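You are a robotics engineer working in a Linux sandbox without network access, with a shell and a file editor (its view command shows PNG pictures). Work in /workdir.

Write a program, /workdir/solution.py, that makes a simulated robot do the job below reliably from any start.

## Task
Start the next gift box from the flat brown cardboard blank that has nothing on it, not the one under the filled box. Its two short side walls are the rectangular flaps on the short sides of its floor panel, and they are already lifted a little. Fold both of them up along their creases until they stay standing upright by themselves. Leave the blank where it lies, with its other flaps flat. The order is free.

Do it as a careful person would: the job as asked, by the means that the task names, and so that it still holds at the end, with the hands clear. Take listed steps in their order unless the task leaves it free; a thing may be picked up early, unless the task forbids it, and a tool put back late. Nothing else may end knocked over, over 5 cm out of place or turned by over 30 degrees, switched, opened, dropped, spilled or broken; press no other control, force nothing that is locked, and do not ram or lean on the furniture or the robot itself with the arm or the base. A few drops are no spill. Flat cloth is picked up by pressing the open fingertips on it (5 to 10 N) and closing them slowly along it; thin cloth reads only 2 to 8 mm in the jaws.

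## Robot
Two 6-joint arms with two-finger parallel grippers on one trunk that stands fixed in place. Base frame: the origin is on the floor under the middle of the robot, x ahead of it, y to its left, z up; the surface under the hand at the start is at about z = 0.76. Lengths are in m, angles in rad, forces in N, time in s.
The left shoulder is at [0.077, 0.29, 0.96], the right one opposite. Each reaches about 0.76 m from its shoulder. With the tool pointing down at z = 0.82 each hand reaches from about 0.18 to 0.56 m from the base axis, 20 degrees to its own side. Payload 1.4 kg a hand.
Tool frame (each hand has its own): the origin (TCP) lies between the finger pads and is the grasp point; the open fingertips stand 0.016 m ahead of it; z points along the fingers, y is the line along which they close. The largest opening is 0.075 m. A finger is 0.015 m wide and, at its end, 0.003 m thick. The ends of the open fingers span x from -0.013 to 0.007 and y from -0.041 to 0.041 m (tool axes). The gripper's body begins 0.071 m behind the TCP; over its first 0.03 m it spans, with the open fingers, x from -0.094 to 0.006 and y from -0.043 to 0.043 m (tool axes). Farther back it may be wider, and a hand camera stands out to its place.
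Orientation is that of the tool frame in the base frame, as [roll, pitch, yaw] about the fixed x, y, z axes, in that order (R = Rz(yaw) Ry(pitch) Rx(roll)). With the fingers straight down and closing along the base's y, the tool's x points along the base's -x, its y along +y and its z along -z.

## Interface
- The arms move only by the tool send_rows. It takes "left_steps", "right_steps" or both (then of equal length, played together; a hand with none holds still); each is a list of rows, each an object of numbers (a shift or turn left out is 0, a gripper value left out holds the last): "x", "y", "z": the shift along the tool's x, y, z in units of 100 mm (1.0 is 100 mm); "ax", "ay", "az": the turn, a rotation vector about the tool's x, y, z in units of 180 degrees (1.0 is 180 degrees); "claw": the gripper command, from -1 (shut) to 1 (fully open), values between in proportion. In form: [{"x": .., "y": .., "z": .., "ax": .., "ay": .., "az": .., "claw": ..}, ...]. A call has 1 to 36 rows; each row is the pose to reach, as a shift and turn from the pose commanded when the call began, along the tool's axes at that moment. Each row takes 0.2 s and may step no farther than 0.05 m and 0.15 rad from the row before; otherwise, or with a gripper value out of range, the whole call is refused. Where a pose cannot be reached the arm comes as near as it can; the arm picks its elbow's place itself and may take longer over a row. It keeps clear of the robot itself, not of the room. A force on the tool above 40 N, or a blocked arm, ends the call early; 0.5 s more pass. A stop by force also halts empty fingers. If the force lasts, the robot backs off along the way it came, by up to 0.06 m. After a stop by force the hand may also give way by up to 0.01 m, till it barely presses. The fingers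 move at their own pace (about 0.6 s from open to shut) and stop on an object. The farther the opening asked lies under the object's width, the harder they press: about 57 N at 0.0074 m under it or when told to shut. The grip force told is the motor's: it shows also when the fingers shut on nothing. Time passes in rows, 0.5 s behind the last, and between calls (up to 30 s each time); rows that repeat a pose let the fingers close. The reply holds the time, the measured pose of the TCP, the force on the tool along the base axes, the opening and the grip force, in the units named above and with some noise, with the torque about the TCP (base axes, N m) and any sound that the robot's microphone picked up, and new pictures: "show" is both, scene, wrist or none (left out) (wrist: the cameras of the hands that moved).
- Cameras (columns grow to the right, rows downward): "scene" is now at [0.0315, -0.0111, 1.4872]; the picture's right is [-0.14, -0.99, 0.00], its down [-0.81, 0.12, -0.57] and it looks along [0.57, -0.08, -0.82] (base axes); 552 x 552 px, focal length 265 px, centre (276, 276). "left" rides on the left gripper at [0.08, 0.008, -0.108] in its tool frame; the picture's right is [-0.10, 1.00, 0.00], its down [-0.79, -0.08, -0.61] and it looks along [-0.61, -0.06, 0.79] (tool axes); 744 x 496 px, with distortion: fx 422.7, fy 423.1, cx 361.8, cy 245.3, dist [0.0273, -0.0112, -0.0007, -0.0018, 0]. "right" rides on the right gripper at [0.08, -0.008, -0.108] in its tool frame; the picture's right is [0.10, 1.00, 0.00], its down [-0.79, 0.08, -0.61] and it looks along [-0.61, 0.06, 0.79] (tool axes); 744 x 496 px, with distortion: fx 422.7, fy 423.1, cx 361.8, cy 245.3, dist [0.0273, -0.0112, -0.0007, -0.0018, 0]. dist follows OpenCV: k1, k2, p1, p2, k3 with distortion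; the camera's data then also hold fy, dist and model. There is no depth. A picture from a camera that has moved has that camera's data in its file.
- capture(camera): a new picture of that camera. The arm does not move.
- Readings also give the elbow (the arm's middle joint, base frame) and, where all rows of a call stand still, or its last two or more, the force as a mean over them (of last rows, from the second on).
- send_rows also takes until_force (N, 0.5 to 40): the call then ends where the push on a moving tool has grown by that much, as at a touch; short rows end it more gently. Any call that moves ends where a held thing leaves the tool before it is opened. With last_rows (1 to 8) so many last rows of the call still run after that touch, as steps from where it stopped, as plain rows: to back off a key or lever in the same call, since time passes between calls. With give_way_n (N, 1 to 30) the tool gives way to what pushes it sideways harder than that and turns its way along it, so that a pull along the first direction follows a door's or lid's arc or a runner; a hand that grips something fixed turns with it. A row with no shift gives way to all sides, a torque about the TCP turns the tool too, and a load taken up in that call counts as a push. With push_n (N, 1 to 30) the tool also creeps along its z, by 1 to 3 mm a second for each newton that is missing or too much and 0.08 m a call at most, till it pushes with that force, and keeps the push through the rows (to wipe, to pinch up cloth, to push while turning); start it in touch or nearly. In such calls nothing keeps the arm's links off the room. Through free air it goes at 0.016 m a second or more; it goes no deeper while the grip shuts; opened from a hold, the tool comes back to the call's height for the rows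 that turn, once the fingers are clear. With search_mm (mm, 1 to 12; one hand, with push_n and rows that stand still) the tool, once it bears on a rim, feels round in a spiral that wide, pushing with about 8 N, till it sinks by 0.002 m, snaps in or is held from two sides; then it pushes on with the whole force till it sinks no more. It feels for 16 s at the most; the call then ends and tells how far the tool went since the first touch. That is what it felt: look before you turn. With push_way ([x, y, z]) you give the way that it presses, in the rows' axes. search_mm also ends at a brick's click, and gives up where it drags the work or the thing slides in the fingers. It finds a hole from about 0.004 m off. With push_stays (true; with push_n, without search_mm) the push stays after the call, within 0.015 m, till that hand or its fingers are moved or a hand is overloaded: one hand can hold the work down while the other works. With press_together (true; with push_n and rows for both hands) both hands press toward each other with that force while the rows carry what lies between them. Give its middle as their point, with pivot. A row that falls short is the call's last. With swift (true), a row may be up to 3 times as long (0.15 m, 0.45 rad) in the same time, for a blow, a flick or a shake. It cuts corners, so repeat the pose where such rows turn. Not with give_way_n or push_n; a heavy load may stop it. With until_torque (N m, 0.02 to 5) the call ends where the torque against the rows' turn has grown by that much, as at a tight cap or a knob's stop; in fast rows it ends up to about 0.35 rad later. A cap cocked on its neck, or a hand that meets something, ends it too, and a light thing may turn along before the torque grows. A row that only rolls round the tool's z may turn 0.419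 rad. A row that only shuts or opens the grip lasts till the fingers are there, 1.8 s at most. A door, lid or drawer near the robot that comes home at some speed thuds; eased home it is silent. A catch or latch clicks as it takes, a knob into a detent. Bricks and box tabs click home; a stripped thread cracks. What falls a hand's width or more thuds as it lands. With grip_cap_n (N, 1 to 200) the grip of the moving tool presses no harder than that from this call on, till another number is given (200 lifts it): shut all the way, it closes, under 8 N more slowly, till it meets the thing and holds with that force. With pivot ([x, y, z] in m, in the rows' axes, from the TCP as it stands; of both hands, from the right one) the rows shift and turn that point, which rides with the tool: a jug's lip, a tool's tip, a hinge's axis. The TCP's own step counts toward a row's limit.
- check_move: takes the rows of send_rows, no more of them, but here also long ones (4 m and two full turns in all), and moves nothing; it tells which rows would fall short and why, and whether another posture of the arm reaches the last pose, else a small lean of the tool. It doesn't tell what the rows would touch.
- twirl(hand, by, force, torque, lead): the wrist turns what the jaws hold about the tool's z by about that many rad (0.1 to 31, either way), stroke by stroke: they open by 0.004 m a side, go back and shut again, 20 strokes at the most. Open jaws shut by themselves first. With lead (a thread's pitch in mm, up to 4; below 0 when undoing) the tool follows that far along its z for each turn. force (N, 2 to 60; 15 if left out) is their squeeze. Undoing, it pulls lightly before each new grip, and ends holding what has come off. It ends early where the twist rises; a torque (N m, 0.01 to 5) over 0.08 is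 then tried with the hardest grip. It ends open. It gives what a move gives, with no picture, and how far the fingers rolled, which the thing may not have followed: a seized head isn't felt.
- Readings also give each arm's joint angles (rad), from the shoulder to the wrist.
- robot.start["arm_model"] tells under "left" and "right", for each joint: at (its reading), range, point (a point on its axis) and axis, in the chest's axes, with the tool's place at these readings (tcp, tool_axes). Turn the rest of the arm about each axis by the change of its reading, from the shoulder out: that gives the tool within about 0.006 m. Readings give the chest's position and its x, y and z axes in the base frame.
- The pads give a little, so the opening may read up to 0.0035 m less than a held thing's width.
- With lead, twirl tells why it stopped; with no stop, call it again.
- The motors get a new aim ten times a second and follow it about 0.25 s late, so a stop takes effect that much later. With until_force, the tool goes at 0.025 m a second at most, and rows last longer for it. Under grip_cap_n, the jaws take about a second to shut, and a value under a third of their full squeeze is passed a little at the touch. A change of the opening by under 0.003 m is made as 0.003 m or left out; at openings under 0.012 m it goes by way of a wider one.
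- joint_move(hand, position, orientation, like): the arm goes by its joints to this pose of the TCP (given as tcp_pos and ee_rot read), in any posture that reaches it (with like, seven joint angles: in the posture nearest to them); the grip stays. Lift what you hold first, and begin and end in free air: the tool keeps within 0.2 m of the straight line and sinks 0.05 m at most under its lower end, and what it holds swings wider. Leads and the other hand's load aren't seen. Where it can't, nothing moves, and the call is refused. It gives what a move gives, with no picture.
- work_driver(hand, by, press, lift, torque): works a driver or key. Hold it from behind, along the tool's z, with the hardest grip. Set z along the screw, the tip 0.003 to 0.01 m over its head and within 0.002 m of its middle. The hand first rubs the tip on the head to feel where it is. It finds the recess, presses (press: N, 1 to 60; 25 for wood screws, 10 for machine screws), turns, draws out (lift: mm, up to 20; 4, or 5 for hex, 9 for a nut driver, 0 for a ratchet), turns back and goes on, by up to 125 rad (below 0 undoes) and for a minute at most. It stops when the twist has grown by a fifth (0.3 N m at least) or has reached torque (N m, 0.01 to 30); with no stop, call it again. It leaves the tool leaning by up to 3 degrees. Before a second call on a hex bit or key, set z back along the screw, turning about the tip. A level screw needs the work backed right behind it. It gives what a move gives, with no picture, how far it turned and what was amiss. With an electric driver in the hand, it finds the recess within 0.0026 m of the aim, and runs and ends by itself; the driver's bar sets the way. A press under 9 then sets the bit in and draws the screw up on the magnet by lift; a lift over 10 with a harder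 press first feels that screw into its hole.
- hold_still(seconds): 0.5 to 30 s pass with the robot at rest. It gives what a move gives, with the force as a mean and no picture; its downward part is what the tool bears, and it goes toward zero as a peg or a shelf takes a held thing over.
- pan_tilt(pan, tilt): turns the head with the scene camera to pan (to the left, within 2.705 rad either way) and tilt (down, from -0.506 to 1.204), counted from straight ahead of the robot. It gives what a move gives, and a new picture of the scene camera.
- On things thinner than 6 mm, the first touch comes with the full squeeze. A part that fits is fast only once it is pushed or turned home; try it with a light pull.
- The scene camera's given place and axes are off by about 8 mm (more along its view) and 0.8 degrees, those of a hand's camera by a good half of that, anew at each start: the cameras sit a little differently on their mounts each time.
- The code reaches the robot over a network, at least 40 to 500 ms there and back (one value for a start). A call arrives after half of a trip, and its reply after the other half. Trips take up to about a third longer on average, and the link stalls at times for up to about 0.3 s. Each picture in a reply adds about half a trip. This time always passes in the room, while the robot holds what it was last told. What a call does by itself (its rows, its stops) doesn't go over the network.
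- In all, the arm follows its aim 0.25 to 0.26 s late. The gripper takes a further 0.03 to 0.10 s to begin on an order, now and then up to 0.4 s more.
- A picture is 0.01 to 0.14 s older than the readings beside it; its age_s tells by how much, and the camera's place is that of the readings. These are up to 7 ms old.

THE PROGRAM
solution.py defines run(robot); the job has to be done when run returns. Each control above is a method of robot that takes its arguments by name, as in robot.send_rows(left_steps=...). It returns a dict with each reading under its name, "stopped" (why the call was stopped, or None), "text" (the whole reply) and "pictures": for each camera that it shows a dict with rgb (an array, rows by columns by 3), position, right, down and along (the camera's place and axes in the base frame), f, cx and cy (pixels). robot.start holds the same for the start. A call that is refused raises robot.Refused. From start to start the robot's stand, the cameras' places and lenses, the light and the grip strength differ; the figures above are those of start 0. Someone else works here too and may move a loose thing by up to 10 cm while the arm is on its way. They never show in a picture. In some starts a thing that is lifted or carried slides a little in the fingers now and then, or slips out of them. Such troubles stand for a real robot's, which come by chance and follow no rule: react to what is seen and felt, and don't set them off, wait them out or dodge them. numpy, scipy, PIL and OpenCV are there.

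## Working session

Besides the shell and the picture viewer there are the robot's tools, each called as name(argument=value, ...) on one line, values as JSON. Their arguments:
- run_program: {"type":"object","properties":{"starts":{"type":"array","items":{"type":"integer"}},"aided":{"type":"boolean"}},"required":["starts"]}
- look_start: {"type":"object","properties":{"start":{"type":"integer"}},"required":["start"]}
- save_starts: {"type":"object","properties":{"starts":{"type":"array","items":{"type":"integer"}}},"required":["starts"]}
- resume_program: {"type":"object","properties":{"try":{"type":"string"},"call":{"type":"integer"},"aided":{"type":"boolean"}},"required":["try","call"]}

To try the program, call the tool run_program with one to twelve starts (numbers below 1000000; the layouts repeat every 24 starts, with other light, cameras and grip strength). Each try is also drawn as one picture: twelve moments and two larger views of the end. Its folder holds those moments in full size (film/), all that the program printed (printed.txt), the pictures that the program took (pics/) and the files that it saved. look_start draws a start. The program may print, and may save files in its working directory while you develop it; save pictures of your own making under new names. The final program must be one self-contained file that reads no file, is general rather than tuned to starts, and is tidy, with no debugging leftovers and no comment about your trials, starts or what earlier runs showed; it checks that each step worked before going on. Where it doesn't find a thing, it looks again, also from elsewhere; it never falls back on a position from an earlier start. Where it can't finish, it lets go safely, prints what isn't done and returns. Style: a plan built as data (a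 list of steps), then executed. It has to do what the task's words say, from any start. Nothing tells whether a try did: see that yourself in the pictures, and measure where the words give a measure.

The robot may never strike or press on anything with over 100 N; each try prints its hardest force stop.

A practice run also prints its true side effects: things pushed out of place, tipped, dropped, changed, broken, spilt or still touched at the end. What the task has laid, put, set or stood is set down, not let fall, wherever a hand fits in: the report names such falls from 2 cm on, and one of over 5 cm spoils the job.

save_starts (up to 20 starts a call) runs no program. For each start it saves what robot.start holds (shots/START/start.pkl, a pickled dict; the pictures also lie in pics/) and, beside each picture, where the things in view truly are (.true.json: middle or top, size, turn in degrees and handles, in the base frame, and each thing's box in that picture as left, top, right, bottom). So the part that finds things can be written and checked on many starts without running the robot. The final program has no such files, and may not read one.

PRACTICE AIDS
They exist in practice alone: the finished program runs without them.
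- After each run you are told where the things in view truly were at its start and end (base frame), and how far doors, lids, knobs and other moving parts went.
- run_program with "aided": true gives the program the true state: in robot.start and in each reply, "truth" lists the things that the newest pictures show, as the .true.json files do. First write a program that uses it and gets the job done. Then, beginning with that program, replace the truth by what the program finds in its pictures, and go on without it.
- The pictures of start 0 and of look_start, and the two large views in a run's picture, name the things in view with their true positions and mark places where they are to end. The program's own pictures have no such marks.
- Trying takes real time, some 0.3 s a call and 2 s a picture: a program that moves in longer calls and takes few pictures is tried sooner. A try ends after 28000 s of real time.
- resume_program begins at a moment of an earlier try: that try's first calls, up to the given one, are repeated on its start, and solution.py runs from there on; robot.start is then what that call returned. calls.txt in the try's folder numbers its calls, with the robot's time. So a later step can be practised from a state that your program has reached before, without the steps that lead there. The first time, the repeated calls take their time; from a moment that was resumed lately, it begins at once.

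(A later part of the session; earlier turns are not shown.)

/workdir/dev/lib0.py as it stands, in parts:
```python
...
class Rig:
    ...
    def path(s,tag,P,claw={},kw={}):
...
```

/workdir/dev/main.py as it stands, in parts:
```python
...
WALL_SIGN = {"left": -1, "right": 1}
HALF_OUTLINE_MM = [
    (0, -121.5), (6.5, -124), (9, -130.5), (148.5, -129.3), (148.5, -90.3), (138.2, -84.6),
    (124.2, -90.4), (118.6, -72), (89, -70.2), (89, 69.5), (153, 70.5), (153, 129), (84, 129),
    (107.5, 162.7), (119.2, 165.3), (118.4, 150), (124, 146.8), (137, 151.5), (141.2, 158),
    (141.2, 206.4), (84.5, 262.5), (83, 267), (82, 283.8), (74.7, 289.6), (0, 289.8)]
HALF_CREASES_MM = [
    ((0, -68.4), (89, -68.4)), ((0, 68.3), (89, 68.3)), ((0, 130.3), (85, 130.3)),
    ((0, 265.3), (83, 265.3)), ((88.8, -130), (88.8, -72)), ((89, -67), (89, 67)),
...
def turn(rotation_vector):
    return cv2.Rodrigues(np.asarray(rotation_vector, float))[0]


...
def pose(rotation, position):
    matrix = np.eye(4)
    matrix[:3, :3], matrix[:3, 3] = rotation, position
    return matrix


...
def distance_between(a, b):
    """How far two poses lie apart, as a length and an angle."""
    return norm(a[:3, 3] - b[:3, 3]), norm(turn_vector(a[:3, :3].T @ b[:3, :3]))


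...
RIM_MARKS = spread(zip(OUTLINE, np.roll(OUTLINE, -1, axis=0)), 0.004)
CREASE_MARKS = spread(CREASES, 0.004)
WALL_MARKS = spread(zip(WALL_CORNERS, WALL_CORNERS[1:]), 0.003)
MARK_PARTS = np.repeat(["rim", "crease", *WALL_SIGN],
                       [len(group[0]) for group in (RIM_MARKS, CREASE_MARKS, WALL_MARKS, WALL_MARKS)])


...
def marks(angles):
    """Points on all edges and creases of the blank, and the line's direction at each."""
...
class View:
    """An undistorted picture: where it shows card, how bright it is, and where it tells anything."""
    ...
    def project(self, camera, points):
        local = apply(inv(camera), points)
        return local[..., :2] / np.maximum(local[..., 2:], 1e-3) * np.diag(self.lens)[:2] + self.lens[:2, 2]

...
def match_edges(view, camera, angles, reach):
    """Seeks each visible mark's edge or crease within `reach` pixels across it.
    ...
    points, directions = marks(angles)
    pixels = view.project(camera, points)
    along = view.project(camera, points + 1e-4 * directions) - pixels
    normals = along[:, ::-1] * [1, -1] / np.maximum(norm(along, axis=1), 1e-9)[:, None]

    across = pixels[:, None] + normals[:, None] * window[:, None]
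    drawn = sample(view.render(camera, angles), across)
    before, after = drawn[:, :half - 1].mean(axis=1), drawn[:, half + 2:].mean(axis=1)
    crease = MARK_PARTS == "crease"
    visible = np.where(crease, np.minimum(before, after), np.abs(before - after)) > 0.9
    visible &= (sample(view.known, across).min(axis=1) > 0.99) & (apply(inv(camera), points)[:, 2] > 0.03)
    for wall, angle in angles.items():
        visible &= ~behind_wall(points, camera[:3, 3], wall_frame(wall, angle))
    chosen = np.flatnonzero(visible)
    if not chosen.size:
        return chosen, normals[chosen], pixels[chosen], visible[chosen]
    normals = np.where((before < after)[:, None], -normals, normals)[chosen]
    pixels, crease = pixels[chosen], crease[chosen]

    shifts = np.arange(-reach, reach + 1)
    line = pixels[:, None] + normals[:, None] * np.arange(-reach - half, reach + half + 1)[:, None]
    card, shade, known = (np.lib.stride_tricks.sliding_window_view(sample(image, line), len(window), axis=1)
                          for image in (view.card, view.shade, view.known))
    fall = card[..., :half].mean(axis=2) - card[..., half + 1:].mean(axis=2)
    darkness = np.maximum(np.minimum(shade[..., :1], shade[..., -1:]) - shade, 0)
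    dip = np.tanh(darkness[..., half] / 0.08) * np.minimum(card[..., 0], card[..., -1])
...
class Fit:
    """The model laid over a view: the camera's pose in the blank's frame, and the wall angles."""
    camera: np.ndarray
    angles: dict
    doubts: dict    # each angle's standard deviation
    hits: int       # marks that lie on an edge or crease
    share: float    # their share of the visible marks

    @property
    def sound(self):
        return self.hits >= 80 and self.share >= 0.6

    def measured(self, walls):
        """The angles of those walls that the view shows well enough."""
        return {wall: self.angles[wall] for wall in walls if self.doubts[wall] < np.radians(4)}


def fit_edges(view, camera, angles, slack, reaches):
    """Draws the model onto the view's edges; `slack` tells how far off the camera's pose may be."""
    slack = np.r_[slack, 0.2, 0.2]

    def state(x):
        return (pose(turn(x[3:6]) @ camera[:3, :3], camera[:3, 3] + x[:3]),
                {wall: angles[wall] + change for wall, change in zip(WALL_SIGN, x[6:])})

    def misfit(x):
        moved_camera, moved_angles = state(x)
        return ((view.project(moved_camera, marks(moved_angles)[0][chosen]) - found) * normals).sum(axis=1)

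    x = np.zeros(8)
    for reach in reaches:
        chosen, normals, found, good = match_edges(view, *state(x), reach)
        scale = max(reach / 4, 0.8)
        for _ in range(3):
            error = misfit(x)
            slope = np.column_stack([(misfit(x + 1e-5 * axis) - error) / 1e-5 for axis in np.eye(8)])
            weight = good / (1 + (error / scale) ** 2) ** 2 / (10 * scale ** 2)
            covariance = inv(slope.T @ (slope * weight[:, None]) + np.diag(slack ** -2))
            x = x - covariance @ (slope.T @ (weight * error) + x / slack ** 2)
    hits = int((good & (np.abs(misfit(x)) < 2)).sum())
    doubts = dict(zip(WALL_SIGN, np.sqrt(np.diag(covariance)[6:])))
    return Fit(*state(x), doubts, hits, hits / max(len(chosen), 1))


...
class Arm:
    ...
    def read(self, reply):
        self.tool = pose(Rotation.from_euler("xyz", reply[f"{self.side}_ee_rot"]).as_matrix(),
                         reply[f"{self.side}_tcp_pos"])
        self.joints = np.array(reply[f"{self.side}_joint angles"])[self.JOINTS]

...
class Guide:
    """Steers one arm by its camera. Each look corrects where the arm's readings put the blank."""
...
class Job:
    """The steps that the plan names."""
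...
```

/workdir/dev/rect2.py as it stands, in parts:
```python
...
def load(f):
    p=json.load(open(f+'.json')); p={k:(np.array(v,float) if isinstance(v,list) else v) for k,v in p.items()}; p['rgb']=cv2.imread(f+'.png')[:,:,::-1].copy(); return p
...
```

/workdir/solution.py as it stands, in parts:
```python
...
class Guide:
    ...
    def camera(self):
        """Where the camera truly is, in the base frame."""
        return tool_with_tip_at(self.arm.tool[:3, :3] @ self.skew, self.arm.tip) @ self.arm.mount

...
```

View /tmp/a.png

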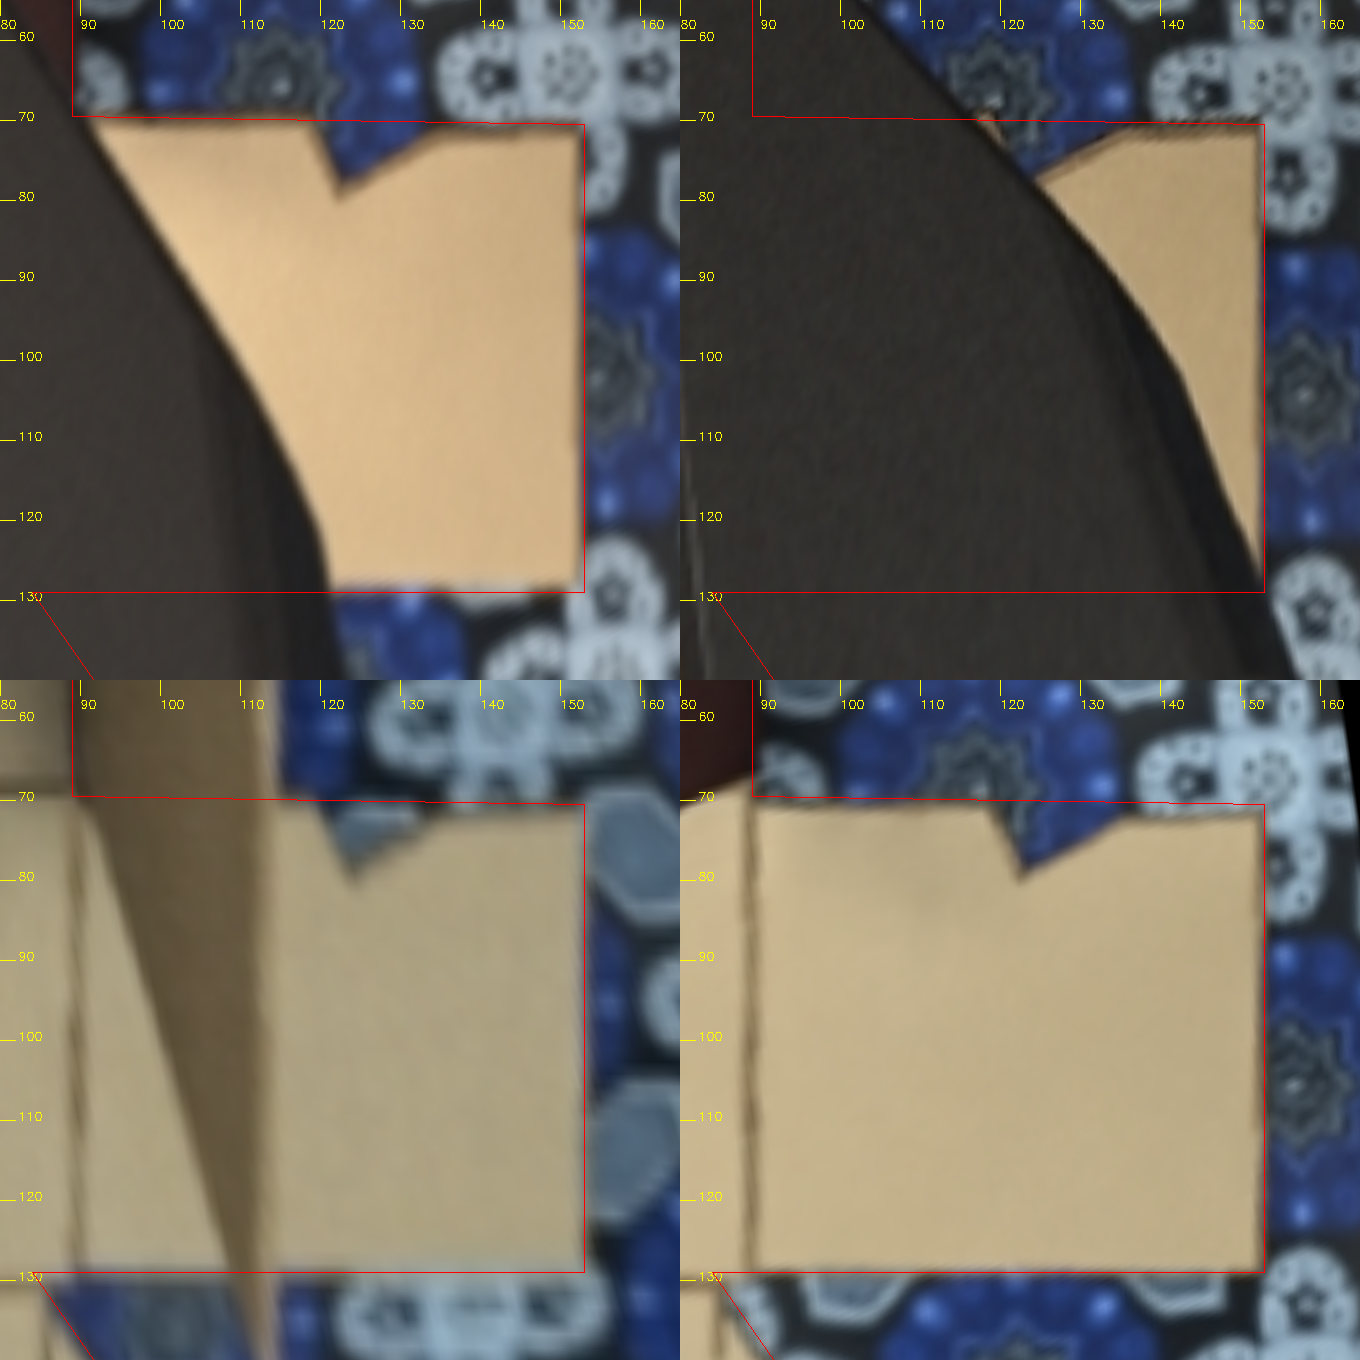

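```bash
cd /workdir; python - <<'EOF'
s = open('dev/main.py').read()
a = s.index('HALF_OUTLINE_MM = ['); b = s.index('HALF_CREASES_MM')
s = s[:a] + '''HALF_OUTLINE_MM = [
    (0, -121.5), (6.5, -124), (9, -130.5), (148.5, -129.3), (148.5, -90.3), (138.2, -84.6),
    (124.2, -90.4), (118.6, -72), (89, -70.2), (89, 70), (119, 70.2), (122.8, 79), (134, 71.3),
    (152.7, 71), (152.7, 129), (84, 129), (107.5, 162.7), (119.2, 165.3), (118.4, 150),
    (124, 146.8), (137, 151.5), (141.2, 158), (141.2, 206.4), (84.5, 262.5), (83, 267),
    (82, 283.8), (74.7, 289.6), (0, 289.8)]
''' + s[b:]
open('dev/main.py','w').write(s)
EOF
cat > /tmp/t2.py <<'EOF'
import sys, glob; sys.path.insert(0,'/workdir/dev')
from show import *
from multiprocessing import Pool
cv2.setNumThreads(1)
def scores(v,f):
    chosen, normals, found, good = M.match_edges(v, f.camera, f.angles, 3)
    p = v.project(f.camera, M.marks(f.angles)[0][chosen]); err = ((p-found)*normals).sum(1)
    hit = good & (abs(err)<2); cr = M.MARK_PARTS[chosen]=='crease'
    return [hit.sum(), hit.mean() if len(hit) else 0, hit[~cr].sum(), hit[~cr].sum()/max((~cr).sum(),1), hit.sum()/max((~cr|good).sum(),1)]
def one(a):
    run,k,e=a; rng=np.random.default_rng(k)
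    v=M.View(e['pic']); v.known=e['known'].astype(np.float32); head=len(e['walls'])==0
    ang={w:np.radians(e['true'].get(w,30)) for w in M.WALL_SIGN}
    sl=M.Job.HEAD_SLACK if head else M.Guide.SLACK
    f=M.fit_edges(v,e['camera'],ang,sl,[8,4,3]); out=[(head,True,scores(v,f),run,k,0)]
    for t in range(12):
        if head: g=M.pose(M.turn(M.UP*rng.normal(0,0.6)),np.r_[rng.normal(0,0.03,2),0])@f.camera
        else: g=M.pose(M.turn(rng.normal(0,0.1,3))@f.camera[:3,:3],f.camera[:3,3]+rng.normal(0,0.025,3))
        w=M.fit_edges(v,g,ang,sl,[50,50,30,20,12,8,4,3] if not head else [12,12,8,4,3])
        d=M.distance_between(w.camera,f.camera)
        if d[0]>(0.05 if head else 0.008): out.append((head,False,scores(v,w),run,k,d[0]))
    return out
jobs=[(r,k,e) for r in glob.glob('/workdir/runs/00[89]*') for k,e in enumerate(pickle.load(open(r+'/log.pkl','rb'))) if e['share']>0.6 and not (r.endswith('start1') and k>20)]
with Pool() as p: res=sum(p.map(one,jobs),[])
np.set_printoptions(precision=2,suppress=True)
for head in (True,False):
    g=np.array([r[2] for r in res if r[0]==head and r[1]]); b=np.array([r[2] for r in res if r[0]==head and not r[1]])
    print('head' if head else 'wrist', len(g), len(b), '[hits, share, edge hits, edge share, share w/o unseen creases]')
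    print(' good min',g.min(0),'p10',np.percentile(g,10,axis=0)); print(' bad max',b.max(0),'p99',np.percentile(b,99,axis=0),'p90',np.percentile(b,90,axis=0))
for r in sorted([r for r in res if not r[1] and not r[0]],key=lambda r:-r[2][3])[:12]: print(np.array(r[2]),r[3][-12:],r[4],round(r[5]*1e3))
EOF
nproc; time python /tmp/t2.py
```

```text
2
head 19 173 [hits, share, edge hits, edge share, share w/o unseen creases]
 good min [433.     0.69 328.     0.97   0.97] p10 [442.8    0.71 329.     0.97   0.97]
 bad max [297.     0.46 196.     0.56   0.62] p99 [268.28   0.41 163.08   0.48   0.54] p90 [122.8    0.18  79.6    0.22   0.29]
wrist 110 976 [hits, share, edge hits, edge share, share w/o unseen creases]
 good min [174.     0.74  82.     0.88   0.92] p10 [208.8    0.81 100.     0.92   0.96]
 bad max [322.     0.95 189.     0.96   0.96] p99 [219.5    0.77 114.25   0.73   0.81] p90 [117.5    0.33  52.     0.31   0.46]
[250.     0.8  109.     0.96   0.9 ] s/009_start2 12 13
[240.     0.91 117.     0.94   0.92] s/008_start0 12 17
[141.     0.77  87.     0.94   0.81] s/009_start3 18 27
[268.     0.95 105.     0.93   0.96] s/009_start2 12 8
[194.     0.91  85.     0.85   0.92] s/009_start3 15 9
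[190.     0.71  93.     0.81   0.84] s/009_start3 15 11
[172.     0.8   95.     0.79   0.81] /009_start16 15 10
[242.     0.76 145.     0.77   0.85] s/009_start3 8 10
[130.     0.71  62.     0.76   0.75] s/009_start2 15 24
[173.     0.63  82.     0.75   0.77] /009_start16 12 27
[175.     0.67  72.     0.73   0.8 ] /009_start16 12 25
[322.     0.72 189.     0.72   0.76] s/009_start3 10 9
real	0m41.917s
user	1m17.786s
sys	0m0.762s
```

```bash
cd /workdir; python - <<'EOF'
s = open('dev/main.py').read()
def sub(a, b):
    global s
    assert s.count(a) == 1, (s.count(a), a)
    s = s.replace(a, b)
sub('''    hits = int((good & (np.abs(misfit(x)) < 2)).sum())
    doubts = dict(zip(WALL_SIGN, np.sqrt(np.diag(covariance)[6:])))
    return Fit(*state(x), doubts, hits, hits / max(len(chosen), 1))
''', '''    hit, edge = good & (np.abs(misfit(x)) < 2), ~IS_CREASE[chosen]
    doubts = dict(zip(WALL_SIGN, np.sqrt(np.diag(covariance)[6:])))
    return Fit(*state(x), doubts, hit.sum(), hit[edge].sum() / max(edge.sum(), 1))
''')
sub('''MARK_PARTS = np.repeat(["rim", "crease", *WALL_SIGN],
                       [len(group[0]) for group in (RIM_MARKS, CREASE_MARKS, WALL_MARKS, WALL_MARKS)])
''', '''IS_CREASE = np.repeat([False, True, False], [len(RIM_MARKS[0]), len(CREASE_MARKS[0]), 2 * len(WALL_MARKS[0])])
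''')
sub('''    crease = MARK_PARTS == "crease"
    visible = np.where(crease, np.minimum''', '''    visible = np.where(IS_CREASE, np.minimum''')
sub("pixels, crease = pixels[chosen], crease[chosen]", "pixels, crease = pixels[chosen], IS_CREASE[chosen]")
sub('''    share: float    # their share of the visible marks
''', '''    share: float    # the share of the visible edges' marks that do
''')
sub("return self.hits >= 80 and self.share >= 0.6", "return self.hits >= 100 and self.share >= 0.78")
open('dev/main.py','w').write(s)
EOF
cat dev/main.py dev/tail.py > solution.py; python -c "import ast;ast.parse(open('solution.py').read())"; python -m pyflakes dev/main.py 2>&1 | head
```

```text
python3.13: No module named pyflakes
```

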